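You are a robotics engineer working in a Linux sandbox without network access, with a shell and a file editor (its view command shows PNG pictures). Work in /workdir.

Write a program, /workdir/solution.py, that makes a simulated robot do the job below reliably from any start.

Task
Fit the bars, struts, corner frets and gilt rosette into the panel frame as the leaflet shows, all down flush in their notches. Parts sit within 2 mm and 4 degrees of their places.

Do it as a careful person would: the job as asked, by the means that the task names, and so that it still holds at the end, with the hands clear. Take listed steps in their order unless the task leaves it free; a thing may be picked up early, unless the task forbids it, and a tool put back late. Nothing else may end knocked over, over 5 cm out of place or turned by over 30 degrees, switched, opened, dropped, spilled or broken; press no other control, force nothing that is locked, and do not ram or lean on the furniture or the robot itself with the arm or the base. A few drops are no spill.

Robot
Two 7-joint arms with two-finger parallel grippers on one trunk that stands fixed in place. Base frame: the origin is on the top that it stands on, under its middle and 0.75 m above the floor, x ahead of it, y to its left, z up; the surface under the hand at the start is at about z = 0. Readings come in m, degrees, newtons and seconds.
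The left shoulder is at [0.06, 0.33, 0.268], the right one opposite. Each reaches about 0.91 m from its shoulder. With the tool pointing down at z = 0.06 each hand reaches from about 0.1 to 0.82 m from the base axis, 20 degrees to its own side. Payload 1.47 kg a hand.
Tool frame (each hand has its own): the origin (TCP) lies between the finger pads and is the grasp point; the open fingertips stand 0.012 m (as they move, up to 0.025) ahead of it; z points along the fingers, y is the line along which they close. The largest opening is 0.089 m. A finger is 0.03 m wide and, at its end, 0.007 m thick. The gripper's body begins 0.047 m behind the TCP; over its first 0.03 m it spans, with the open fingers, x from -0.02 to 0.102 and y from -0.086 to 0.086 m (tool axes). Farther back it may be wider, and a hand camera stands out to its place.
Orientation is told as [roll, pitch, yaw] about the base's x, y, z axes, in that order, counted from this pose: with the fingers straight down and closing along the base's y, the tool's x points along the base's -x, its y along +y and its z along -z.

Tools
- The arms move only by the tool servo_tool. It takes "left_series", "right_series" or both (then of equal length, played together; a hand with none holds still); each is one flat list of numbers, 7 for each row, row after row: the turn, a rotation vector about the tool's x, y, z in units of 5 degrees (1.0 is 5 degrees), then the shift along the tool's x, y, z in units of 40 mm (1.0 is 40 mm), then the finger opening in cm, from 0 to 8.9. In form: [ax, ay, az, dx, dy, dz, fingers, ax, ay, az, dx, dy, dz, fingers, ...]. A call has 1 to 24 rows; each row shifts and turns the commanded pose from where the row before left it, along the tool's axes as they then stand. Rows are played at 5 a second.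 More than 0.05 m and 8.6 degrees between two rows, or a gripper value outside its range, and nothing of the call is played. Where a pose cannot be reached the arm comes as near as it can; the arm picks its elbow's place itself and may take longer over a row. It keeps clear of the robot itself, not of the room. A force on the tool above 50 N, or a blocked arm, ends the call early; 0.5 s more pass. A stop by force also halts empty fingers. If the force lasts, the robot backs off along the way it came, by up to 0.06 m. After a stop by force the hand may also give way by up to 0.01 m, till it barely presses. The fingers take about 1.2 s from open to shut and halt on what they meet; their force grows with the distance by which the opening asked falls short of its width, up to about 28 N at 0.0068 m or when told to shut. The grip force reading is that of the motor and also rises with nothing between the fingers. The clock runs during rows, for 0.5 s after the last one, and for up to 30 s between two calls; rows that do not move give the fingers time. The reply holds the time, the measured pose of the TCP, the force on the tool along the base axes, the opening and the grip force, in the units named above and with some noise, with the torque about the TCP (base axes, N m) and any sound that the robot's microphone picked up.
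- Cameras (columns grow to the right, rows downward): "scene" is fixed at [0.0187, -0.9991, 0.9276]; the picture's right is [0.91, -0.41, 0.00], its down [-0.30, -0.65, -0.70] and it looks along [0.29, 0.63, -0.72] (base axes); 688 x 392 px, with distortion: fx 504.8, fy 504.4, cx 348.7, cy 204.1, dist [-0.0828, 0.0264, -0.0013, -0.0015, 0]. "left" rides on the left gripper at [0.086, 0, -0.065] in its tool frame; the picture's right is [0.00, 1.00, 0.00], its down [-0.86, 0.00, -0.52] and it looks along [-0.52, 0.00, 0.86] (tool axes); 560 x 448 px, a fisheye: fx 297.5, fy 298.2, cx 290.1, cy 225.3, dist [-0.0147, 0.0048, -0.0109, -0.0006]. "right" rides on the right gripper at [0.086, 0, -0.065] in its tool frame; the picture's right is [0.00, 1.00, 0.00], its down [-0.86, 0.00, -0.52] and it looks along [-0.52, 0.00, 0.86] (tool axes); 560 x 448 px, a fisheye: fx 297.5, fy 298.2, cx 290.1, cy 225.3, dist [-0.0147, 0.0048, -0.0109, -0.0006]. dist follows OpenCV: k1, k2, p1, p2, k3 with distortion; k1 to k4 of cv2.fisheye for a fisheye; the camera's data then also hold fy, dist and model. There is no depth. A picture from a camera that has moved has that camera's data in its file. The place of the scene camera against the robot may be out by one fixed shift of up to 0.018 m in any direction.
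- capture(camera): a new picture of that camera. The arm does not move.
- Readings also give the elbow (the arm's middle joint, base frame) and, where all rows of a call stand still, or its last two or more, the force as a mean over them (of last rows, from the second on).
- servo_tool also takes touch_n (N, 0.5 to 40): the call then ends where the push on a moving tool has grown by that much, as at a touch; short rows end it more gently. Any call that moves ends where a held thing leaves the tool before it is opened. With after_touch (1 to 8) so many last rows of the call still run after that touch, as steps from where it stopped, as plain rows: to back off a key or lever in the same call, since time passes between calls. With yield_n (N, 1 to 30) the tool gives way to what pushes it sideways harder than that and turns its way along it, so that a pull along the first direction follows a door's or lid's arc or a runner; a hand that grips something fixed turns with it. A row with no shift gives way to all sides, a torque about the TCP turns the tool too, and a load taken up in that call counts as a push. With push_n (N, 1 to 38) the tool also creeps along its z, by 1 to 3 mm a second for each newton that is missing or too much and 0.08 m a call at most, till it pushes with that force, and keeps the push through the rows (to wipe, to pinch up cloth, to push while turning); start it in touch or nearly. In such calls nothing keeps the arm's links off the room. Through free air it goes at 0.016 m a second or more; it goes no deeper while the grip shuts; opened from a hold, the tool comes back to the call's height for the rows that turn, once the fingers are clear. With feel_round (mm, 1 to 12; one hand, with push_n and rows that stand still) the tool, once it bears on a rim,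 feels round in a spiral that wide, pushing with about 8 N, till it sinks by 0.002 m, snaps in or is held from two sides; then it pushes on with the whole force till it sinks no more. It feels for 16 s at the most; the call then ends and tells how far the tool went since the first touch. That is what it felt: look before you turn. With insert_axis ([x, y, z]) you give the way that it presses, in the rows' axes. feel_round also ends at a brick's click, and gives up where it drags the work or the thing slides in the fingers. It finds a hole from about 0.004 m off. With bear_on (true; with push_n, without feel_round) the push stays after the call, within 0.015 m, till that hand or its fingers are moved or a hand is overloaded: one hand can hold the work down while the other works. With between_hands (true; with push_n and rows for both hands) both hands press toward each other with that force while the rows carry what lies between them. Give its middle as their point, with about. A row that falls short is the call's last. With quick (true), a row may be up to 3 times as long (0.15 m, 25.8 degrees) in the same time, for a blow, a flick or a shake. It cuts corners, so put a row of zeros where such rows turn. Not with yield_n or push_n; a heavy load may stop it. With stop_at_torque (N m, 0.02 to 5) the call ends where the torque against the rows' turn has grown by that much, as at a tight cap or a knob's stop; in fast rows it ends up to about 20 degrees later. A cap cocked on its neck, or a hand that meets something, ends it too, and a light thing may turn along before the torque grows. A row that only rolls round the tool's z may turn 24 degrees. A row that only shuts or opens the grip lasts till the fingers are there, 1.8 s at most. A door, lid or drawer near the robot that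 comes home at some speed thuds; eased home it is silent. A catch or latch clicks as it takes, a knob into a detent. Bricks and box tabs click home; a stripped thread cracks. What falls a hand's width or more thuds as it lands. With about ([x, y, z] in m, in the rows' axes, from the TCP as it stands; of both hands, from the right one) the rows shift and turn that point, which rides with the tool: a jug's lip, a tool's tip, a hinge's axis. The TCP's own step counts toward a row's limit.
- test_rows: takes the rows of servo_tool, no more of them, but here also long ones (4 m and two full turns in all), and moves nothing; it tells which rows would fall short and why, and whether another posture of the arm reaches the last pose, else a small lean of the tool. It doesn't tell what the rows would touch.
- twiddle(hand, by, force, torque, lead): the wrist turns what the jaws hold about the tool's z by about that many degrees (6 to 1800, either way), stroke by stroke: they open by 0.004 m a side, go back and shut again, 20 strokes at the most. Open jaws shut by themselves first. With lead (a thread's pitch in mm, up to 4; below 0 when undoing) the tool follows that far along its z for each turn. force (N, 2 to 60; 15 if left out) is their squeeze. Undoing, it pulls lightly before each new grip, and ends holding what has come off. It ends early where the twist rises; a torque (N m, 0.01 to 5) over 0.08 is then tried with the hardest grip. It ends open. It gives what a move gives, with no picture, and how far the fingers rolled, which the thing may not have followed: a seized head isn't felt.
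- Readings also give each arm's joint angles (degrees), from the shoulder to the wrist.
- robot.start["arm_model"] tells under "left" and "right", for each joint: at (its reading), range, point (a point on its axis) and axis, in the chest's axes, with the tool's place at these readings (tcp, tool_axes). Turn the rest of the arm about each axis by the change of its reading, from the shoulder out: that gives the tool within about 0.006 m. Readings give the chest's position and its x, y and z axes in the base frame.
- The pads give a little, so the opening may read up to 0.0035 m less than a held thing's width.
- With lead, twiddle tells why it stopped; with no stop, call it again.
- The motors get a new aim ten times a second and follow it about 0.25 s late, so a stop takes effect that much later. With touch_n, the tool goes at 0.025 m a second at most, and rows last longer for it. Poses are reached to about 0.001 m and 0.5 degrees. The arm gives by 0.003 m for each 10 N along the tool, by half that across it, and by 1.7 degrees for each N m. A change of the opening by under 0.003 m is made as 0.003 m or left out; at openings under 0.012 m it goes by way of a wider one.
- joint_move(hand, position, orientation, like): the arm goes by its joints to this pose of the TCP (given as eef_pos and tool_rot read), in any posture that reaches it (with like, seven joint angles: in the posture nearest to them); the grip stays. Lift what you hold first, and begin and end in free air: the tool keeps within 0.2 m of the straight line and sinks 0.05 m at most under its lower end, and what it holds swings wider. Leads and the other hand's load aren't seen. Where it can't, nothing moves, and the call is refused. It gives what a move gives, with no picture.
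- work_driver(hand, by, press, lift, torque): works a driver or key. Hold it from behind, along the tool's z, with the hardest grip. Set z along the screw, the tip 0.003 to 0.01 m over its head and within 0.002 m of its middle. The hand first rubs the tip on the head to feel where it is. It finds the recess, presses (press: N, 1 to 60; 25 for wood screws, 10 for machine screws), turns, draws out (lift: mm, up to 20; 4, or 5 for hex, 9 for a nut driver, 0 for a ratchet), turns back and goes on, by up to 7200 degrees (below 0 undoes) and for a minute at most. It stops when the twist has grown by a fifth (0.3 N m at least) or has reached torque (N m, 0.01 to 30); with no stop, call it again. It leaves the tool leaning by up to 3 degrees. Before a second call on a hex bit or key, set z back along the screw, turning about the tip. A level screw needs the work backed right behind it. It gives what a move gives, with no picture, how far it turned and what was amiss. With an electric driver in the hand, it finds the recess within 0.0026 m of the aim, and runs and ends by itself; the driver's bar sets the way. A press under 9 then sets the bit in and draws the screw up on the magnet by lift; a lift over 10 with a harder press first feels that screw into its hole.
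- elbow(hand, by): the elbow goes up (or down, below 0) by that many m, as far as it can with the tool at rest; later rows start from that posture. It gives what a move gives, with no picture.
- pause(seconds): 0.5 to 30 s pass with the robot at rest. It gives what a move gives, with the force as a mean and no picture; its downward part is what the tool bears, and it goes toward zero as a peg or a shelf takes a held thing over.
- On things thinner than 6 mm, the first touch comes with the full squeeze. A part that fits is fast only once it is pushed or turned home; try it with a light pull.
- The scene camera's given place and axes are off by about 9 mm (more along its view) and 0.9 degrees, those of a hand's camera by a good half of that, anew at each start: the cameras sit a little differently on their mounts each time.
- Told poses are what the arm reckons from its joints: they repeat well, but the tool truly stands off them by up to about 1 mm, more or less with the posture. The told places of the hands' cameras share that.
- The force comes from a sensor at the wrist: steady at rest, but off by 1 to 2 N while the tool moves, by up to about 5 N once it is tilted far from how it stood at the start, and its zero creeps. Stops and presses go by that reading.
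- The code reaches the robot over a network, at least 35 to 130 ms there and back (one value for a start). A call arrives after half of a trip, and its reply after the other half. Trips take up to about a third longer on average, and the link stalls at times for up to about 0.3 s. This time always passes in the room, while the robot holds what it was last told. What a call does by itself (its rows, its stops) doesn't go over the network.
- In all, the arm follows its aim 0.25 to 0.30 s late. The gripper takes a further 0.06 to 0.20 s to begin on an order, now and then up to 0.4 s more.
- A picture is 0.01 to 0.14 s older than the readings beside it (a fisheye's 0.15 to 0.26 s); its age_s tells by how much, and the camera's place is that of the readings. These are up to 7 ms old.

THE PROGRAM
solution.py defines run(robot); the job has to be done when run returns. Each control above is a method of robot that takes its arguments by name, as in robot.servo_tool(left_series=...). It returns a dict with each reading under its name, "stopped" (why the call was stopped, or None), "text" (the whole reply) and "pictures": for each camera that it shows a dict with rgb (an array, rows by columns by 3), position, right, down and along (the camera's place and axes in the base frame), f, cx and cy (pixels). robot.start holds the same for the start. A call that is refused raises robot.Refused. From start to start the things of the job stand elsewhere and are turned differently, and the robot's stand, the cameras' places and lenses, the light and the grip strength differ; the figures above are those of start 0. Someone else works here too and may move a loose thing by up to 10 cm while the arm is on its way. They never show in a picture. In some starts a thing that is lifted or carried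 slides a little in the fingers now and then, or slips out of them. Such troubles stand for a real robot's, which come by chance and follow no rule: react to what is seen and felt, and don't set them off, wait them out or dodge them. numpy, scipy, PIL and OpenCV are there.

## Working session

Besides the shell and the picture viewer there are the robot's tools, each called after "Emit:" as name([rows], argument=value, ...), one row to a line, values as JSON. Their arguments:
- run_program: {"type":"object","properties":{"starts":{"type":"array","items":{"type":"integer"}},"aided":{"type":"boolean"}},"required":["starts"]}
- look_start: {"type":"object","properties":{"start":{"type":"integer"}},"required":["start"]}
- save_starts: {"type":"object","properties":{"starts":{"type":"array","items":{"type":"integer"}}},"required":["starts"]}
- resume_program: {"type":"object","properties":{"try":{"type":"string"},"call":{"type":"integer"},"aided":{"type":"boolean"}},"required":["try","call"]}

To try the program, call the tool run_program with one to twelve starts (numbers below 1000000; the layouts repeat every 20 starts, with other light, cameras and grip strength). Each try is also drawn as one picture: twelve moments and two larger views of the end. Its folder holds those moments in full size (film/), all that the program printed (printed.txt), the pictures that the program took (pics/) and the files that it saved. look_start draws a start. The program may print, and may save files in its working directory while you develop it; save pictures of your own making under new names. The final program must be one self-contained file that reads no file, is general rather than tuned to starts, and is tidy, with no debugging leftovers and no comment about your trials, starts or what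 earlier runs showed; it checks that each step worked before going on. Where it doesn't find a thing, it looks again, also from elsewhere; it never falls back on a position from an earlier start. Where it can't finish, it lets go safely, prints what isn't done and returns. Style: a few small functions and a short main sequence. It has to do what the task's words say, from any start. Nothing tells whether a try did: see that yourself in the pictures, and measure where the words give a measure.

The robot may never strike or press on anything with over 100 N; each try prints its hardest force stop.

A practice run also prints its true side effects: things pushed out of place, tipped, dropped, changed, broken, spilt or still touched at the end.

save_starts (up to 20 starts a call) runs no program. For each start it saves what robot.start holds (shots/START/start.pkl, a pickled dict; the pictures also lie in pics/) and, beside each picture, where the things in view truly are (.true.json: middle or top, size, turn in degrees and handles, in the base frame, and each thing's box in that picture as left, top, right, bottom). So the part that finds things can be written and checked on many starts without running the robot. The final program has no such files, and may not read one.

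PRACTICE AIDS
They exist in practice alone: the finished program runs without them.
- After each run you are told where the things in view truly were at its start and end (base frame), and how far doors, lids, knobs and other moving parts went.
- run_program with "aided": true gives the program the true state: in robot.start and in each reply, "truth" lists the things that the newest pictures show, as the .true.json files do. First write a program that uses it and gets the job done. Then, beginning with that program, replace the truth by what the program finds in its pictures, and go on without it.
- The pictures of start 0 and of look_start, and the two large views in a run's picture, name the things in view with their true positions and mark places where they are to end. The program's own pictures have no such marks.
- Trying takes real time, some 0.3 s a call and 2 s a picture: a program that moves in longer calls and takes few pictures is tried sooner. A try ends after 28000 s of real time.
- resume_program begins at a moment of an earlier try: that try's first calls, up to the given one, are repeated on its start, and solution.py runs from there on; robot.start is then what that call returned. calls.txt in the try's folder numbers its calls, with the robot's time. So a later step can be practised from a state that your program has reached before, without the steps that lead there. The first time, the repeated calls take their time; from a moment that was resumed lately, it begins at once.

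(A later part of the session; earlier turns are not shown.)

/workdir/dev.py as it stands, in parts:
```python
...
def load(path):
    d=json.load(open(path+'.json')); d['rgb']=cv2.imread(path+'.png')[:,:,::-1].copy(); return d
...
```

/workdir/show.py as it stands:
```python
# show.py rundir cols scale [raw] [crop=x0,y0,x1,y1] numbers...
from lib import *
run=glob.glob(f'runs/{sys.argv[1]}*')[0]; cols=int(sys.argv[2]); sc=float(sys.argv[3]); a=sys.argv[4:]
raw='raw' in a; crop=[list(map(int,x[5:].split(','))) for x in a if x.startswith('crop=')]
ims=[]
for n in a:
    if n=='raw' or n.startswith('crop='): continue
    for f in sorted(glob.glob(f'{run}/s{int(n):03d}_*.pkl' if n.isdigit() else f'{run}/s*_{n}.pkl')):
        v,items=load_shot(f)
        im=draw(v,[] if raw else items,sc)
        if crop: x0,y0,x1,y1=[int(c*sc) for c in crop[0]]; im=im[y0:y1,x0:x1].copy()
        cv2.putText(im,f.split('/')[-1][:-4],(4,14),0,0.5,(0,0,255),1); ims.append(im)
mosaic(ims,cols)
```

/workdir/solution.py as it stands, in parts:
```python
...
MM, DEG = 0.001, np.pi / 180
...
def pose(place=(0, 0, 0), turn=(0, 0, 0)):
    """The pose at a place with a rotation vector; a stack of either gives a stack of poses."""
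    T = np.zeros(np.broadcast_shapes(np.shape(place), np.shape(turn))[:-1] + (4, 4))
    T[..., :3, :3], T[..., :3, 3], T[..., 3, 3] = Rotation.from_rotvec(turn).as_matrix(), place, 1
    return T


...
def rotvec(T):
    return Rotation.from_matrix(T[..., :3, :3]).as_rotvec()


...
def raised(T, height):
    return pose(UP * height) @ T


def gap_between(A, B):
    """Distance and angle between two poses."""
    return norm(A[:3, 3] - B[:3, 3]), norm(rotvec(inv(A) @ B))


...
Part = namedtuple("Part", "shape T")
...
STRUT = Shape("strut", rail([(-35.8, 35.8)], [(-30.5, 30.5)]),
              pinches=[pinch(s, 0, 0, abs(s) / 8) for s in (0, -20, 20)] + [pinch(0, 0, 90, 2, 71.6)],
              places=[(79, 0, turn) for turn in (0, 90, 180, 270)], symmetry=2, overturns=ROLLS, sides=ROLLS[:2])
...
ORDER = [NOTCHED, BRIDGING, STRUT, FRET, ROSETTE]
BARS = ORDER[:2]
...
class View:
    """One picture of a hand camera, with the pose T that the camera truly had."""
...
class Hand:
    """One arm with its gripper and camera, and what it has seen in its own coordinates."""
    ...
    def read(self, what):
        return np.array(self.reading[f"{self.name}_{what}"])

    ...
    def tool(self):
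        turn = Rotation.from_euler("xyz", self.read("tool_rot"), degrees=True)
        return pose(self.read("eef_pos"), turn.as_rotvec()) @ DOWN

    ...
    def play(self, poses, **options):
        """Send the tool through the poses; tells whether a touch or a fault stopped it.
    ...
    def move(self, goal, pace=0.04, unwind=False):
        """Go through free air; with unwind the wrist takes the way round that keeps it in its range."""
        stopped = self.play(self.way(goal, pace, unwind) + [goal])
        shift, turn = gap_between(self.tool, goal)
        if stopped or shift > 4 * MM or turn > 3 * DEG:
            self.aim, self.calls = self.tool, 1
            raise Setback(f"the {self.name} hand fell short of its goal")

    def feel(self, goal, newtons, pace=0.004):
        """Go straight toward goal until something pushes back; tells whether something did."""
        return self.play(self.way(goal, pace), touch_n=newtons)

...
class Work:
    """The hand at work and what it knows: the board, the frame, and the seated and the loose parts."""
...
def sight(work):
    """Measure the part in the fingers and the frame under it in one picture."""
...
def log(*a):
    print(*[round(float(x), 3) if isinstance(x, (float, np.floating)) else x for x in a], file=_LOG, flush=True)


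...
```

```bash
cd /workdir; grep -n -B22 'SETBACK the corner fret' runs/009_start25/log.txt | cut -c1-215 | grep -v '^.*shot' ; grep -B22 'SETBACK the corner fret' runs/009_start25/log.txt | grep shot;  grep -B22 'SETBACK the corner fret' runs/009_start24/log.txt | grep shot
```

```text
745-   play 2 {} [ 323.7 -160.1   75.5] err [-0.03 -0.26 -0.27] [-0.01  0.35 -0.24] F [-0.3 -0.1  0.4] [0.01 0.   0.02] 0.0239 869.5  
746-   play 8 {'touch_n': 5} [ 327.1 -155.1   46.4] err [ 0.03 -0.53 -0.02] [-0.01  0.35 -0.24] F [-0.1  0.   0. ] [0.01 0.03 0.02] 0.0239 871.8  
747-   play 1 {} [ 327.  -155.    46.6] err [-0.07 -0.34  0.18] [-0.24 -0.25 -0.22] F [-0.4  0.3  0.8] [-0.01 -0.02  0.01] 0.0121 873.2  
748-   play 3 {} [ 327.2 -154.5   89.8] err [0.14 0.22 0.44] [-0.02  0.26  0.32] F [-0.5 -0.1 -0.2] [ 0.02 -0.04  0.01] 0.0121 874.4  
749-   play 11 {} [308.8 122.9  89. ] err [-0.49  0.56 -0.34] [-0.15  0.08  0.09] F [-0.3  0.1  0. ] [-0.03  0.    0.  ] 0.0121 877.4  
750-held [-0.5   0.32 -0.03] [ 0.05 -0.4  -0.05] 0.842 23 [(0.88, 17), (0.73, 6)] frame [ 0.22 -0.08 -0.06] [0.   0.02 0.02] 0.732
752-   play 3 {} [309.  122.4  74.6] err [-0.18 -0.16 -0.19] [-0.16 -0.1   0.09] F [-0.2  0.4 -0.1] [-0.05  0.    0.01] 0.0121 878.9  
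753-held [-0.02  0.06 -0.08] [ 0.03 -0.32 -0.02] 0.845 22 [(0.85, 16), (0.84, 6)] frame [0.12 0.32 0.16] [ 0.01 -0.01 -0.03] 0.699
755-   play 2 {} [309.2 122.1  72.7] err [-0.07 -0.7  -0.3 ] [0.21 0.23 0.21] F [-0.1  0.  -0.3] [0.01 0.02 0.01] 0.0121 880.1  
756-   play 6 {'touch_n': 8} [309.5 123.4  59.4] err [0.23 0.6  1.9 ] [0.11 0.13 0.19] F [-1.1 -2.3  6.1] [-0.13  0.19  0.04] 0.0121 881.9  
757-down [0. 0. 0.] lift 7.0 at [ 0.64 -0.22  7.36]
758-   play 1 {} [309.5 123.5  59.3] err [0.23 0.7  1.8 ] [0.01 0.03 0.17] F [-0.2  0.1  0.1] [-0.02  0.01  0.  ] 0.0192 883.9  
759-   play 3 {} [308.5 118.2  76.7] err [-0.71 -0.36 -0.62] [0.01 0.03 0.14] F [-0.1  0.  -0.1] [0.01 0.03 0.  ] 0.0192 885.1  
760-   play 2 {} [309.4 118.6  85.7] err [ 0.31  0.1  -0.02] [0.11 0.02 0.12] F [-0.5  0.1  0.1] [-0.02 -0.03 -0.01] 0.0192 886.1  
761-   play 3 {} [300.6 112.8  84.1] err [0.23 0.19 0.23] [-0.1  -0.1   0.12] F [ 0.2 -0.1  0.4] [0.03 0.07 0.  ] 0.0 887.4  
762-   play 1 {} [300.6 112.6  84.1] err [ 0.19 -0.04  0.19] [-0.08 -0.08  0.1 ] F [-0.1  0.2  0. ] [-0.01  0.02  0.01] 0.0 888.2  
763-   play 8 {'touch_n': 8} [300.9 113.1  66.9] err [ 0.53  0.49 12.03] [-0.1   0.    0.12] F [-0.3  0.2  0.1] [ 0.   -0.01  0.  ] 0.0 890.3 stopped in row 7 (right hand): the force on the tool changed by as much a
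764-   play 3 {} [300.4 112.8 104.7] err [-0.5 -0.3  0.4] [-0.  -0.1  0. ] F [-0.7  0.1 -0.2] [ 0.   -0.07  0.  ] 0.0 891.5  
765-placed height 7.032 [ 0.87 -0.2   0.01] [-0.   0.   0.3] 0.359
767:SETBACK the corner fret does not sit flush
   shot 167 held
   shot 168 held
   shot 169 placed
   shot 127 held
   shot 128 held
   shot 129 placed
```

```bash
cd /workdir; python show.py 009_start25 3 1.2 raw crop=60,60,520,400 168 169 174 >/dev/null; cp v/t.png v/t1.png; python show.py 009_start24 3 1.2 raw crop=60,60,520,400 128 129 134; python -c "
import cv2,numpy as np
cv2.imwrite('v/t.png',np.vstack([cv2.imread('v/t1.png'),cv2.imread('v/t.png')]))"
```

```text
(no output)
```

View /workdir/v/t.png

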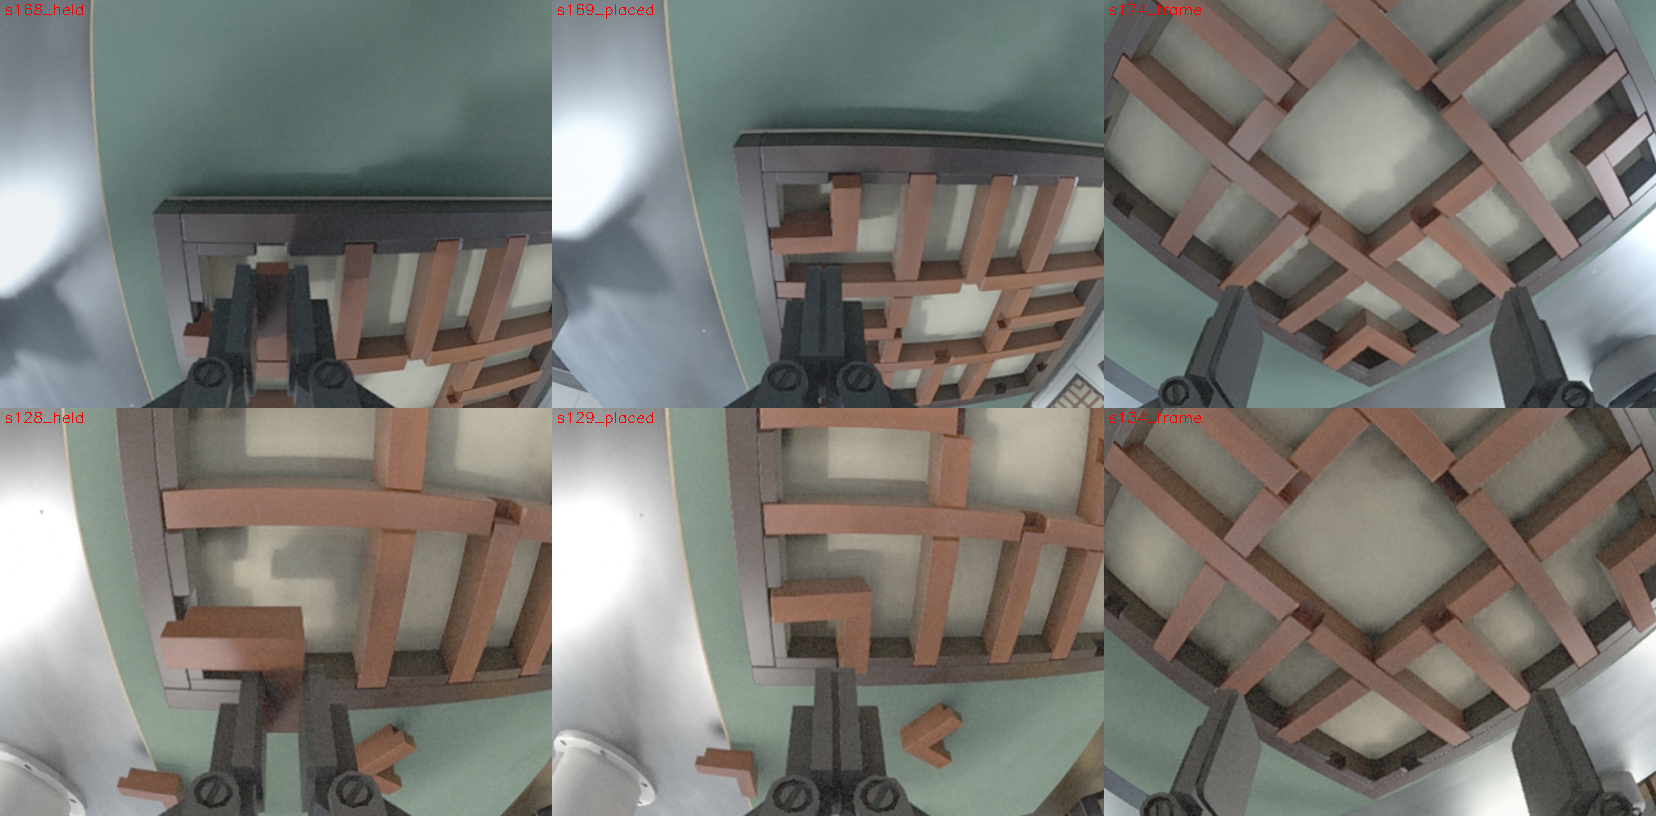

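```bash
cd /workdir; grep -B24 'SETBACK the corner fret' runs/009_start24/log.txt | cut -c1-200 | grep -v '^.*shot' | sed -n '1,15p'; grep '^calib' runs/009_start24/log.txt | head -9; grep -B3 '^down' runs/009_start2[45]/log.txt -h | grep -A1 touch_n | grep -v '^--' | cut -c1-175 | sed 's/err .* F/F/'
```

```text
pick corner fret moved [ 0.32 -0.15  0.02] [-0.   0.   0.3] 0.779 93 [(0.78, 45), (0.78, 48)]
   play 2 {} [ 403.  -303.8   79. ] err [0.79 0.77 0.22] [ 0.   -0.1   0.09] F [-0.3 -1.   0.4] [ 0.14 -0.08  0.  ] 0.024 713.4  
   play 8 {'touch_n': 5} [ 403.  -304.1   48.3] err [ 0.79  0.47 -0.48] [ 0.   -0.   -0.01] F [-0.5 -0.9  0.2] [ 0.13 -0.1  -0.01] 0.024 715.7  
   play 1 {} [ 403.1 -304.1   48.3] err [ 0.73  0.37 -0.38] [ 0.   -0.1  -0.01] F [-0.4 -0.8  0.3] [ 0.11 -0.1   0.  ] 0.012 717.0  
   play 3 {} [ 402.7 -304.    91.5] err [0.21 0.41 0.3 ] [ 0.   -0.08  0.1 ] F [-0.2 -0.5  0.2] [ 0.06 -0.06 -0.01] 0.012 718.2  
   play 8 {} [ 309.7 -127.9   91.4] err [-0.19  0.43  0.2 ] [-0.06 -0.13 -0.13] F [-0.5 -0.8  0.3] [ 0.11 -0.1   0.  ] 0.012 720.5  
held [-0.91  0.47  0.04] [ 0.01 -0.25 -0.01] 0.7 62 [(0.63, 18), (0.73, 44)] frame [-0.16 -0.24  0.04] [-0.01  0.01 -0.22] 0.691
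   play 3 {} [ 308.8 -128.    75.5] err [-0.06 -0.53 -0.48] [-0.3  -0.04  0.1 ] F [-0.5 -0.5  0.3] [ 0.06 -0.09  0.  ] 0.012 722.0  
held [ 0.17  0.22 -0.01] [ 0.04 -0.35  0.01] 0.756 62 [(0.61, 18), (0.82, 44)] frame [-0.07 -0.25 -0.06] [-0.01 -0.01  0.16] 0.707
   play 2 {} [ 309.  -127.9   73.7] err [ 0.15  0.38 -0.08] [-0.14  0.11 -0.07] F [-0.3 -0.5  0.5] [ 0.06 -0.07  0.  ] 0.012 723.2  
   play 6 {'touch_n': 8} [ 309.3 -127.6   60.6] err [0.45 0.68 2.32] [-0.14  0.11 -0.17] F [-0.5 -0.8  0.5] [ 0.1  -0.08 -0.01] 0.012 725.3 stopped in row 6 (right hand): the force on the tool changed
down [0. 0. 0.] lift 7.0 at [-0.46 -0.62  7.77]
   play 1 {} [ 309.3 -127.6   60.5] err [ 0.   0.  -0.1] [ 0. -0. -0.] F [-0.4 -0.7  0.4] [ 0.09 -0.09 -0.01] 0.0192 726.5  
   play 3 {} [ 308.9 -128.2   81.2] err [-0.44 -0.43  0.65] [ 0. -0. -0.] F [-0.6 -0.8  0.4] [ 0.11 -0.11 -0.01] 0.0192 727.8  
   play 2 {} [ 309.  -128.2   86.2] err [-0.19 -0.28 -0.1 ] [ 0. -0. -0.] F [-0.4 -0.5  0.2] [ 0.06 -0.08 -0.02] 0.0192 729.0  
calibrate left [ 2.07  4.43 -8.72] [387.22 -25.17  25.4 ] [0.   0.   0.04] [0.67, 0.7, 0.78, 0.7, 0.74, 0.73]
calibrate right [-0.86 -2.46  1.28] [387.   -26.09  26.01] [-0.03  0.01 -0.01] [0.65, 0.73, 0.8, 0.71, 0.75, 0.73]
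calibrate right [-1.   -2.74  1.05] [387.16 -25.9   26.15] [0.   0.08 0.1 ] [0.66, 0.7, 0.74, 0.69, 0.72, 0.72]
calibrate right [-1.08 -2.85  1.22] [386.87 -25.99  25.99] [0.05 0.08 0.23] [0.67, 0.69, 0.75, 0.69, 0.72, 0.71]
calibrate right [-1.05 -2.77  0.9 ] [386.58 -26.16  26.24] [0.05 0.07 0.35] [0.65, 0.69, 0.76, 0.7, 0.71, 0.72]
calibrate right [-3.61 -5.37 11.08] [381.11 -32.23  26.96] [0.05 0.08 2.24] [0.41, 0.33, 0.31, 0.39, 0.3, 0.24]
calibrate right [-0.81 -2.62  0.94] [386.56 -26.02  26.36] [0.05 0.07 0.25] [0.66, 0.71, 0.76, 0.69, 0.72, 0.73]
calibrate right [-1.9  -4.15 11.31] [381.5  -31.67  25.56] [0.03 0.13 2.16] [0.37, 0.37, 0.38, 0.42, 0.34, 0.21]
calibrate right [-1.12 -3.83 10.53] [381.31 -31.71  26.58] [0.03 0.14 2.25] [0.38, 0.35, 0.34, 0.41, 0.32, 0.18]
   play 8 {'touch_n': 8} [346.  -46.1  45.6] F [0.3 0.7 1.2] [0.09 0.11 0.05] 0.012 83.6  
down [0. 0. 0.] lift 0.0 at [-0.02  0.06 -0.44]
   play 8 {'touch_n': 8} [430.1 -46.2  49.6] F [0.3 0.8 0.4] [-0.02  0.05  0.  ] 0.012 110.9 stopped in row 8 (left hand): the forc
down [0. 0. 0.] lift 0.0 at [-0.08  0.05  2.87]
   play 8 {'touch_n': 8} [401.1  16.4  44.9] F [1.2 0.4 1. ] [-0.06  0.25 -0.05] 0.012 137.4  
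down [0. 0. 0.] lift 0.0 at [-0.18  0.04 -0.28]
   play 8 {'touch_n': 8} [402.4 -68.1  44.4] F [0.5 1.3 2. ] [-0.02  0.05  0.07] 0.012 165.9  
down [0. 0. 0.] lift 0.0 at [ 0.53 -0.53 -0.75]
   play 8 {'touch_n': 8} [307.9 -25.5  52.6] F [ 0.1 -0.2  0.5] [0.03 0.01 0.  ] 0.012 251.8 stopped in row 7 (right hand): the force 
down [0. 0. 0.] lift 0.0 at [0.65 0.45 6.81]
   play 8 {'touch_n': 8} [467.1 -25.8  61.4] F [ 0.  -0.5  0.6] [0.03 0.02 0.  ] 0.012 280.9 stopped in row 5 (right hand): the force 
down [0. 0. 0.] lift 0.0 at [-0.37  0.12 15.23]
   play 8 {'touch_n': 8} [466.  -25.3  52.4] F [ 0.  -0.2  0.8] [0.01 0.01 0.  ] 0.012 285.3 stopped in row 8 (right hand): the for
down [0.7 0.3 0. ] lift 0.0 at [ 0.96 -0.17  6.14]
   play 8 {'touch_n': 8} [387.5  53.6  52.9] F [ 0.9 -0.5  0.6] [ 0.02 -0.01 -0.02] 0.012 312.3 stopped in row 8 (right hand): the for
down [0. 0. 0.] lift 0.0 at [-0.24  0.1   7.25]
   play 8 {'touch_n': 8} [387.5  56.6  53.8] F [-0.2 -0.5  1.3] [0.08 0.02 0.02] 0.012 397.8 stopped in row 8 (right hand): the force 
down [0. 0. 0.] lift 0.0 at [ 0.25 -0.07  7.81]
   play 8 {'touch_n': 8} [ 387.4 -102.1   49.3] F [ 0.1  0.  -0.1] [-0.01  0.    0.01] 0.012 482.3 stopped in row 8 (right hand): the 
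down [0. 0. 0.] lift 0.0 at [ 0.1  -0.08  4.23]
   play 8 {'touch_n': 8} [ 387.7 -105.1   53.3] F [-0.1 -0.9  0.6] [ 0.11 -0.03 -0.01] 0.012 666.1 stopped in row 8 (right hand): t
down [0. 0. 0.] lift 0.0 at [0.07 0.22 6.73]
   play 8 {'touch_n': 8} [387.1  66.4  52.6] F [-0.7 -1.4  0.4] [ 0.14 -0.08 -0.01] 0.012 694.3 stopped in row 8 (right hand): the for
down [0. 0. 0.] lift 0.0 at [-0.06 -0.49  6.95]
   play 6 {'touch_n': 8} [ 309.3 -127.6   60.6] F [-0.5 -0.8  0.5] [ 0.1  -0.08 -0.01] 0.012 725.3 stopped in row 6 (right hand): the 
down [0. 0. 0.] lift 7.0 at [-0.46 -0.62  7.77]
   play 8 {'touch_n': 8} [346.1   3.9  45.5] F [-0.5 -0.8  1.6] [0.24 0.   0.04] 0.0121 79.7  
down [0. 0. 0.] lift 0.0 at [-0.28  0.04 -0.45]
   play 8 {'touch_n': 8} [429.8   4.4  49.6] F [-0.8 -2.9  2.7] [0.3  0.02 0.09] 0.0121 106.5  
down [0. 0. 0.] lift 0.0 at [-0.14  0.2   0.5 ]
   play 8 {'touch_n': 8} [400.6  66.5  43.7] F [ 1.8 -0.3  2.9] [ 0.02  0.24 -0.01] 0.0121 133.3  
down [0. 0. 0.] lift 0.0 at [ 0.07 -0.04 -0.05]
   play 8 {'touch_n': 8} [402.4 -17.2  46.6] F [0.5 0.1 2.3] [ 0.05  0.22 -0.03] 0.0121 159.6  
down [0. 0. 0.] lift 0.0 at [ 0.55  0.02 -0.61]
   play 8 {'touch_n': 8} [387.6 -55.4  44.9] F [0.  0.  0.4] [ 0.02 -0.02  0.02] 0.0121 240.6 stopped in row 8 (right hand): the fo
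down [0. 0. 0.] lift 0.0 at [-0.05 -0.05 -0.29]
   play 8 {'touch_n': 8} [467.1  24.3  52.3] F [-0.9 -0.4  0.7] [ 0.   -0.03  0.01] 0.0121 266.8 stopped in row 7 (right hand): the fo
down [0. 0. 0.] lift 0.0 at [ 0.25 -0.    7.25]
   play 8 {'touch_n': 8} [387.7 111.9  66.5] F [-1.  -1.   0.4] [ 0.11 -0.03  0.03] 0.0121 463.9 stopped in row 5 (right hand): the
down [0. 0. 0.] lift 0.0 at [-0.18  0.05 15.06]
   play 8 {'touch_n': 8} [387.9 113.2  59. ] F [-0.5 -0.3  0.4] [ 0.04 -0.07  0.02] 0.0121 468.4 stopped in row 8 (right hand): the fo
down [0.7 0.3 0. ] lift 0.0 at [1.35 0.08 7.56]
   play 8 {'touch_n': 8} [388.  111.   55.8] F [-0.4 -0.7  0. ] [ 0.11 -0.01  0.01] 0.0121 548.8 stopped in row 7 (right hand): the
down [0. 0. 0.] lift 0.0 at [0.09 0.06 8.  ]
   play 8 {'touch_n': 8} [388.3 113.4  55.3] F [-0.5 -0.2  0.7] [ 0.13 -0.06  0.02] 0.0121 553.4 stopped in row 7 (right hand): the fo
down [0.7 0.3 0. ] lift 0.0 at [ 1.17 -0.23  7.84]
   play 8 {'touch_n': 8} [309.7  24.1  56.4] F [-0.5 -0.4  0.4] [ 0.05 -0.01  0.01] 0.0121 633.8 stopped in row 8 (right hand): the
down [0. 0. 0.] lift 0.0 at [0.04 0.34 6.93]
   play 8 {'touch_n': 8} [388.7 107.9  57. ] F [-0.3 -0.4  0.5] [0.08 0.02 0.02] 0.0121 711.5 stopped in row 7 (right hand): the force
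down [0. 0. 0.] lift 0.0 at [-0.7   0.37  7.96]
   play 8 {'touch_n': 8} [388.1 105.3  46.4] F [-0.4 -0.3  3.3] [-0.05  0.04 -0.01] 0.0121 792.6  
down [0. 0. 0.] lift 0.0 at [-0.21 -0.02 -0.15]
   play 8 {'touch_n': 8} [316.   24.3  48.2] F [-0.3 -0.2  0.9] [ 0.04 -0.06  0.  ] 0.0121 818.3 stopped in row 8 (right hand): the fo
down [0. 0. 0.] lift 0.0 at [ 0.6   0.28 -0.33]
   play 6 {'touch_n': 8} [309.4 -74.1  57.7] F [ 0.2 -1.2  2.9] [0.14 0.13 0.02] 0.0121 850.8  
down [0. 0. 0.] lift 7.0 at [-0.01  0.5   6.81]
   play 6 {'touch_n': 8} [309.5 123.4  59.4] F [-1.1 -2.3  6.1] [-0.13  0.19  0.04] 0.0121 881.9  
down [0. 0. 0.] lift 7.0 at [ 0.64 -0.22  7.36]
```

```bash
cd /workdir; grep -n ' 26[3-7]\.\| 8[78][0-9]\.' runs/009_start25/calls.txt | tr '\n' ' '; grep ' 26[3-7]\.[0-9] ' runs/009_start25/log.txt | cut -c1-150
cat > src/exp3.py <<'EOF'


def run(robot):
    hand = Hand(robot, "right")
    hand.opening = 0
    seat = raised(hand.aim, -0.021)
    log('seat', seat[:3, 3] * 1e3, seat[:3, 0], hand.read('ft_force'), hand.read('ft_torque'))
    hand.move(raised(seat, 0.012), pace=0.003)
    for dx in (-2, -1.6, -1.2, -0.8, -0.4, 0, 0.4, 0.8, 1.2, 1.6, 2):
        at = seat @ pose((dx * MM, 0, 0))
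        hand.play([raised(at, 0.011), raised(at, 0.011)])
        F0, T0 = hand.read('ft_force'), hand.read('ft_torque')
        hand.play([raised(at, 0.009), raised(at, 0.0075), raised(at, 0.006), raised(at, 0.006), raised(at, 0.006)])
        R = seat[:3, :3]
        log('probe', dx, (inv(seat) @ hand.tool)[:3, 3] * 1e3, 'F', (hand.read('ft_force') - F0) @ R, 'T', (hand.read('ft_torque') - T0) @ R)
EOF
cat src/[a-y]_*.py src/z_debug.txt src/exp3.py > solution.py
```

```text
166:166 263.6 s servo_tool 167:167 263.7 s capture 168:168 264.8 s servo_tool 169:169 266.8 s servo_tool 532:532 871.8 s servo_tool 533:533 873.2 s servo_tool 534:534 874.4 s servo_tool 535:535 877.4 s servo_tool 536:536 877.6 s capture 537:537 878.9 s servo_tool 538:538 879.0 s capture 539:539 880.1 s servo_tool 540:540 881.9 s servo_tool 541:541 883.9 s servo_tool 542:542 885.1 s servo_tool 543:543 886.1 s servo_tool 544:544 887.4 s servo_tool 545:545 888.2 s servo_tool    play 3 {} [467.3  23.1  68.2] err [ 0.37 -0.99 -0.06] [ 0.2  -0.14 -0.27] F [-0.4 -0.2 -0.1] [ 0.03 -0.06  0.01] 0.0121 263.6  
   play 2 {} [467.6  24.4  66.3] err [0.77 0.2  0.25] [-0.32  0.03 -0.15] F [-0.3 -0.1  0. ] [ 0.03 -0.05  0.01] 0.0121 264.8  
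   play 8 {'touch_n': 8} [467.1  24.3  52.3] err [0.27 0.1  8.75] [-0.32  0.03 -0.15] F [-0.9 -0.4  0.7] [ 0.   -0.03  0.01] 0.0121 266.8 stopped in r
```

Emit:
resume_program(try="009_start25", call=168)

```text
start 25: the program ran to its end; ended at 296 s after 23 calls; force stops 0; side effects: fret strut is still touched; picture: runs/010_start25/film.png
truly, at the start (base frame, m): notched bar middle [0.398, 0.209, 0.021], turned 0.0 degrees; notched bar middle [0.398, 0.309, 0.021], turned 1.0 degrees; bridging bar middle [0.388, 0.259, 0.021], turned -1.0 degrees; bridging bar middle [0.408, 0.359, 0.021], turned 0.0 degrees; short strut middle [0.493, -0.156, 0.021], turned 2.0 degrees; short strut middle [0.465, -0.282, 0.021], turned -7.0 degrees; short strut middle [0.493, -0.256, 0.021], turned 2.0 degrees; short strut middle [0.46, -0.342, 0.021], turned -103.0 degrees; corner fret middle [0.312, -0.149, 0.021], turned 57.0 degrees; corner fret middle [0.388, -0.246, 0.021], turned 180.0 degrees; corner fret middle [0.37, -0.344, 0.021], turned -160.0 degrees; corner fret middle [0.238, -0.223, 0.021], turned -127.0 degrees; gilt rosette middle [0.256, -0.332, 0.028], turned 165.0 degrees; panel frame middle [0.388, 0.024, 0.023], turned -90.0 degrees; green work board middle [0.388, 0.024, 0.006], turned -90.0 degrees; lattice panel leaflet middle [0.672, -0.005, 0.133], turned -90.0 degrees
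truly, at the end (base frame, m): notched bar middle [0.346, 0.024, 0.025], turned -90.0 degrees; notched bar middle [0.43, 0.024, 0.025], turned -90.0 degrees; bridging bar middle [0.388, -0.018, 0.025], turned 0.0 degrees; bridging bar middle [0.388, 0.066, 0.025], turned 0.0 degrees; short strut middle [0.471, 0.024, 0.033], turned 0.0 degrees; short strut middle [0.465, -0.282, 0.021], turned -7.0 degrees; short strut middle [0.493, -0.256, 0.021], turned 2.0 degrees; short strut middle [0.388, -0.055, 0.025], turned -89.0 degrees; corner fret middle [0.312, -0.149, 0.021], turned 57.0 degrees; corner fret middle [0.388, -0.246, 0.021], turned 180.0 degrees; corner fret middle [0.37, -0.344, 0.021], turned -160.0 degrees; corner fret middle [0.238, -0.223, 0.021], turned -127.0 degrees; gilt rosette middle [0.256, -0.332, 0.028], turned 165.0 degrees; panel frame middle [0.388, 0.024, 0.023], turned -90.0 degrees; green work board middle [0.388, 0.024, 0.006], turned -90.0 degrees; lattice panel leaflet middle [0.672, -0.005, 0.133], turned -90.0 degrees
truly, parts that move: sip flap turns from 0 (shut) to 184 (open) degrees: 0 at the start, 0 to 0 on the way, 0 at the end
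```

```bash
cd /workdir; ls runs | tail -3; grep -v '^   play' runs/010_start25/log.txt; grep '^   play' runs/010_start25/log.txt | cut -c1-160
```

```text
009_start24
009_start25
010_start25
seat [467.6  24.5  45.3] [1. 0. 0.] [-0.3 -0.1  0. ] [ 0.03 -0.05  0.01]
probe -2 [-1.67  0.26 -7.3 ] F [ 1.61  1.22 -2.38] T [ 0.03 -0.01 -0.01]
probe -1.6 [-1.98  0.35 -5.6 ] F [ 1.    0.4  -0.29] T [0.06 0.05 0.01]
probe -1.2 [-1.18  0.15 -6.1 ] F [-0.5  0.  -0.2] T [-0.    0.07  0.01]
probe -0.8 [-0.77 -0.04 -7.4 ] F [-0.79  0.93 -3.09] T [-0.01  0.08  0.02]
probe -0.4 [ 0.33 -0.23 -8.3 ] F [-1.79  1.13 -4.1 ] T [0.05 0.09 0.01]
probe 0 [-0.27  0.26 -7.5 ] F [-2.49  0.93 -4.2 ] T [-0.    0.07  0.01]
probe 0.4 [ 0.83 -0.03 -8.1 ] F [-1.79  0.73 -4.2 ] T [-0.03  0.09  0.03]
probe 0.8 [ 0.83 -0.03 -8.1 ] F [-0.69  0.33 -3.7 ] T [-0.02  0.03  0.01]
probe 1.2 [ 1.23  0.17 -7.69] F [-2.19  0.73 -4.3 ] T [-0.02  0.14  0.01]
probe 1.6 [ 1.83  0.07 -7.89] F [-1.09  0.93 -3.9 ] T [0.04 0.1  0.01]
probe 2 [ 2.23 -0.03 -7.69] F [-1.99  0.73 -4.4 ] T [-0.    0.14  0.02]
   play 5 {} [467.5  24.1  57.6] err [-0.1 -0.4  0.3] [0.1 0.  0. ] F [-0.5  0.  -0.2] [ 0.02 -0.07  0.01] 0.0121 266.5  
   play 2 {} [465.5  25.   56.5] err [-0.1   0.5   0.21] [ 0.  0. -0.] F [-0.3 -0.1  0. ] [ 0.03 -0.04  0.01] 0.0121 267.5  
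   play 5 {} [465.9  24.3  52.6] err [ 0.3  -0.2   1.31] [ 0.  0. -0.] F [ 1.3 -1.3  2.4] [ 0.06 -0.03  0.02] 0.0121 269.1  
   play 2 {} [465.5  24.5  56.4] err [-0.5   0.    0.11] [0.1 0.  0. ] F [-0.3  0.  -0.4] [ 0.   -0.04  0.01] 0.0121 270.2  
   play 5 {} [465.6  24.2  50.9] err [-0.4  -0.3  -0.39] [ 0.  -0.1  0. ] F [ 0.7 -0.4 -0.1] [ 0.06 -0.09  0.  ] 0.0121 271.8  
   play 2 {} [465.7  24.1  56.6] err [-0.7 -0.4  0.3] [0.1 0.  0. ] F [-0.1 -0.3 -0.2] [ 0.05 -0.01  0.02] 0.0121 272.8  
   play 5 {} [466.4  24.4  51.4] err [-0.  -0.1  0.1] [ 0.  0. -0.] F [-0.6 -0.3  0. ] [ 0.05 -0.08  0.01] 0.0121 274.5  
   play 2 {} [466.5  24.5  56.8] err [-0.3  0.   0.5] [0.1 0.  0. ] F [-1.1  0.1  0.2] [ 0.05 -0.01  0.02] 0.0121 275.5  
   play 5 {} [466.8  24.6  52.7] err [-0.   0.1  1.4] [ 0.1 -0.1  0. ] F [-1.9 -0.8  3.3] [ 0.04 -0.09  0.  ] 0.0121 277.1  
   play 2 {} [466.7  24.6  56.4] err [-0.5  0.1  0.1] [0.1 0.  0. ] F [-0.1 -0.2  0.2] [ 0.03 -0.02  0.  ] 0.0121 278.1  
   play 5 {} [467.9  24.8  53.6] err [0.7 0.3 2.3] [ 0.1 -0.3  0. ] F [-1.9 -1.3  4.3] [ 0.08 -0.11 -0.01] 0.0121 279.8  
   play 2 {} [467.2  24.3  55.8] err [-0.4 -0.2 -0.5] [0.1 0.  0. ] F [-0.2 -0.4 -0.1] [ 0.06 -0.03  0.01] 0.0121 280.8  
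   play 5 {} [467.3  24.3  52.8] err [-0.3 -0.2  1.5] [ 0.1 -0.1  0. ] F [-2.7 -1.3  4.1] [ 0.06 -0.1   0.  ] 0.0121 282.4  
   play 2 {} [468.4  24.8  55.6] err [ 0.4  0.3 -0.7] [ 0.  0. -0.] F [-0.5 -0.5 -0.2] [ 0.05 -0.08  0.01] 0.0121 283.5  
   play 5 {} [468.4  24.6  53.4] err [0.4 0.1 2.1] [ 0.1 -0.3  0. ] F [-2.3 -1.2  4. ] [ 0.02 -0.17 -0.02] 0.0121 285.1  
   play 2 {} [468.3  24.4  56.6] err [-0.1 -0.1  0.3] [ 0.  0. -0.] F [-0.4 -0.4  0. ] [ 0.02 -0.06  0.  ] 0.0121 286.1  
   play 5 {} [468.4  24.6  53.4] err [0.  0.1 2.1] [ 0.1 -0.3  0. ] F [-1.1 -0.7  3.7] [ 0.   -0.09 -0.01] 0.0121 287.8  
   play 2 {} [468.4  24.6  56.4] err [-0.4  0.1  0.1] [ 0.  0. -0.] F [ 0.1 -0.5  0. ] [0.05 0.   0.  ] 0.0121 288.8  
   play 5 {} [468.8  24.4  53. ] err [ 0.  -0.1  1.7] [ 0.1 -0.3  0. ] F [-2.1 -1.2  4.3] [ 0.03 -0.14 -0.01] 0.0121 290.4  
   play 2 {} [469.1  24.4  56.1] err [-0.1  -0.1  -0.21] [ 0.  0. -0.] F [-0.4 -0.2 -0.2] [ 0.01 -0.05  0.  ] 0.0121 291.4  
   play 5 {} [469.4  24.5  53.2] err [ 0.2  -0.    1.89] [ 0.1 -0.3  0. ] F [-1.5 -1.1  3.7] [ 0.05 -0.15 -0.01] 0.0121 293.1  
   play 2 {} [469.2  24.6  56.4] err [-0.4   0.1   0.09] [ 0.  0. -0.] F [ 0.1 -0.7 -0.3] [0.08 0.01 0.  ] 0.0121 294.1  
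   play 5 {} [469.8  24.6  53. ] err [0.2  0.1  1.69] [ 0.1 -0.2  0. ] F [-1.9 -1.4  4.1] [ 0.08 -0.13 -0.02] 0.0121 295.7  
```

```bash
cd /workdir; cat > src/exp4.py <<'EOF'


def restore(robot, path, seated):
    import pickle
    d = pickle.load(open(path, 'rb'))
    work = Work(robot)
    hand = work.hand
    off = inv(View(d['lens'], d['tool'], d['opening'], np.zeros(6)).told) @ d['T']
    hand.mount, hand.opening = np.r_[off[:3, 3], rotvec(off)], 0
    (name, T), (_, work.frame) = d['items']
    work.board = work.frame
    work.held = Part([s for s in ORDER if s.name == name][0], inv(d['tool']) @ T)
    work.seated = seated
    return work


def circle_in(hand, seat, lift, newtons=4):
    for radius in np.array([1.2, 1.2, 1.6, 1.6, 2, 2]) * MM:
        hand.feel(raised(seat, lift - 1.5 * MM), newtons, pace=0.003)
        height = hand.tool[2, 3] - seat[2, 3]
        log('  feel ->', (inv(seat) @ hand.tool)[:3, 3] * 1e3, hand.read('ft_force'))
        if height < lift + 1.2 * MM:
            return
        k = np.arange(1, 21)
        r, a = radius * np.minimum(np.minimum(k, 20 - k) / 2, 1), k * 2 * np.pi / 12
        steps = np.c_[r * np.cos(a), r * np.sin(a), height - np.minimum(1 + 0.12 * k, 3) * MM]
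        hand.play(list(pose(steps) @ seat))
        log('  circle ->', (inv(seat) @ hand.tool)[:3, 3] * 1e3, 'cmd', steps[-1, 2] * 1e3, hand.read('ft_force'))
        seat = pose((hand.tool - hand.aim)[:3, 3] * [1, 1, 0]) @ seat


def run(robot):
    work = restore(robot, '/workdir/runs/009_start25/s047_held.pkl', [(s, T) for s in BARS for T in s.places] + [(STRUT, STRUT.places[3])])
    hand = work.hand
    spot = min([STRUT.places[0] @ t for t in STRUT.twins], key=lambda T: gap_between(work.frame @ T, hand.tool @ work.held.T)[1])
    for dx, dy in ((0, 0), (1, 0), (-1.8, 0), (0, 1.2), (0.5, -1.2)):
        t = hand.reading['clock']
        seat = pose((dx * MM, dy * MM, 0)) @ work.frame @ spot @ inv(work.held.T)
        hand.move(raised(seat, 0.021))
        log('TRY', dx, dy)
        circle_in(hand, seat, 0)
        log('time', hand.reading['clock'] - t)
        hand.move(raised(hand.aim, 0.024), pace=0.006)
        try:
            sight(work)
        except Setback as e:
            log(e)
EOF
cat src/[a-y]_*.py src/z_debug.txt src/exp4.py > solution.py
```

```text
(no output)
```

Emit:
resume_program(try="009_start25", call=168)

```text
start 25: the program ran to its end; ended at 342 s after 38 calls; force stops 0; side effects: fret strut is still touched; picture: runs/011_start25/film.png
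truly, at the start (base frame, m): notched bar middle [0.398, 0.209, 0.021], turned 0.0 degrees; notched bar middle [0.398, 0.309, 0.021], turned 1.0 degrees; bridging bar middle [0.388, 0.259, 0.021], turned -1.0 degrees; bridging bar middle [0.408, 0.359, 0.021], turned 0.0 degrees; short strut middle [0.493, -0.156, 0.021], turned 2.0 degrees; short strut middle [0.465, -0.282, 0.021], turned -7.0 degrees; short strut middle [0.493, -0.256, 0.021], turned 2.0 degrees; short strut middle [0.46, -0.342, 0.021], turned -103.0 degrees; corner fret middle [0.312, -0.149, 0.021], turned 57.0 degrees; corner fret middle [0.388, -0.246, 0.021], turned 180.0 degrees; corner fret middle [0.37, -0.344, 0.021], turned -160.0 degrees; corner fret middle [0.238, -0.223, 0.021], turned -127.0 degrees; gilt rosette middle [0.256, -0.332, 0.028], turned 165.0 degrees; panel frame middle [0.388, 0.024, 0.023], turned -90.0 degrees; green work board middle [0.388, 0.024, 0.006], turned -90.0 degrees; lattice panel leaflet middle [0.672, -0.005, 0.133], turned -90.0 degrees
truly, at the end (base frame, m): notched bar middle [0.347, 0.023, 0.025], turned -90.0 degrees; notched bar middle [0.431, 0.023, 0.025], turned -90.0 degrees; bridging bar middle [0.389, -0.018, 0.025], turned 0.0 degrees; bridging bar middle [0.389, 0.065, 0.025], turned 0.0 degrees; short strut middle [0.468, 0.022, 0.049], turned 1.0 degrees; short strut middle [0.465, -0.282, 0.021], turned -7.0 degrees; short strut middle [0.493, -0.256, 0.021], turned 2.0 degrees; short strut middle [0.389, -0.056, 0.025], turned -90.0 degrees; corner fret middle [0.312, -0.149, 0.021], turned 57.0 degrees; corner fret middle [0.388, -0.246, 0.021], turned 180.0 degrees; corner fret middle [0.37, -0.344, 0.021], turned -160.0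 degrees; corner fret middle [0.238, -0.223, 0.021], turned -127.0 degrees; gilt rosette middle [0.256, -0.332, 0.028], turned 165.0 degrees; panel frame middle [0.389, 0.023, 0.023], turned -90.0 degrees; green work board middle [0.388, 0.024, 0.006], turned -90.0 degrees; lattice panel leaflet middle [0.672, -0.005, 0.133], turned -90.0 degrees
```

```bash
cd /workdir; grep -v '^   play\|shot' runs/011_start25/log.txt | cut -c1-170
```

```text
TRY 0 0
  feel -> [-0.23 -0.21  0.25] [-0.3 -0.4  0.5]
time 3.6
held [-0.31  0.08  0.  ] [ 0.   -0.26  0.15] 0.71 32 [(0.56, 16), (0.86, 16)] frame [-0.02 -0.35  0.1 ] [ 0.    0.01 -0.04] 0.776
TRY 1 0
  feel -> [ 0.75 -0.09 -8.44] [-0.7  0.   0.4]
  circle -> [-0.97 -0.21 -5.86] cmd 5.449 [-2.7 -0.1  1.1]
  feel -> [-0.   -0.1   0.15] [-0.6 -0.2  0.3]
time 9.5
held [-0.3  -0.13  0.05] [-0.01 -0.06 -0.03] 0.672 28 [(0.52, 16), (0.87, 12)] frame [0.08 0.31 0.06] [0.01 0.   0.04] 0.773
TRY -1.8 0
  feel -> [-0.51 -0.06 -8.25] [ 0.  -0.2 -0.1]
  circle -> [ 0.47 -0.26 -5.84] cmd 5.242 [ 0.5 -0.8  0.6]
  feel -> [0.2  0.26 0.46] [ 0.1 -0.7  0.8]
time 8.9
held [0.34 0.05 0.12] [-0.   -0.05  0.13] 0.724 32 [(0.58, 16), (0.87, 16)] frame [-0.16 -0.23 -0.28] [-0.01  0.02  0.05] 0.771
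TRY 0 1.2
  feel -> [-0.3   0.33 -7.83] [-0.3 -0.3  0.3]
  circle -> [-0.1   0.23 -7.53] cmd 4.831 [-3.3 -3.6  5.8]
  feel -> [-0.23  0.22 -7.43] [-0.8 -1.5  1.1]
  circle -> [ 0.17 -0.08 -7.33] cmd 4.431 [-4.5 -3.6  5.5]
  feel -> [ 0.18 -0.38 -7.53] [-1.1 -0.4  0.5]
  circle -> [ 0.24  0.31 -3.93] cmd 4.531 [-1.9 -2.9  1. ]
  feel -> [ 0.2  -0.1   0.27] [-0.8 -1.2  2.6]
time 20.3
held [0.05 0.03 0.08] [0.   0.17 0.08] 0.716 30 [(0.57, 16), (0.88, 14)] frame [ 0.82  0.51 -0.09] [-0.    0.01  0.01] 0.773
TRY 0.5 -1.2
  feel -> [ 0.36 -0.91 -8.15] [-0.4  0.8  1. ]
  circle -> [-0.14 -0.91 -7.65] cmd 5.149 [-2.5  1.7  4.8]
  feel -> [ 0.15  0.13 -7.65] [-0.9  2.7  1.4]
  circle -> [-0.05  0.02 -7.05] cmd 4.649 [-3.6  1.9  5. ]
  feel -> [-0.05  0.12 -6.85] [-1.1  3.   0.8]
  circle -> [ 0.05  0.12 -6.85] cmd 3.849 [-3.4  1.7  5.5]
  feel -> [-0.06  0.12 -6.25] [-0.9  2.8  0.8]
  circle -> [-0.27  0.21 -4.55] cmd 3.249 [-0.5  2.8 -0.2]
  feel -> [ 0.    0.   -0.35] [-1.3  2.3  1.5]
time 25.9
held [-0.78  0.03 -0.03] [-0.    0.38  0.1 ] 0.75 31 [(0.58, 16), (0.93, 15)] frame [ 0.61 -1.3   0.45] [ 0.01 -0.01 -0.2 ] 0.771
```

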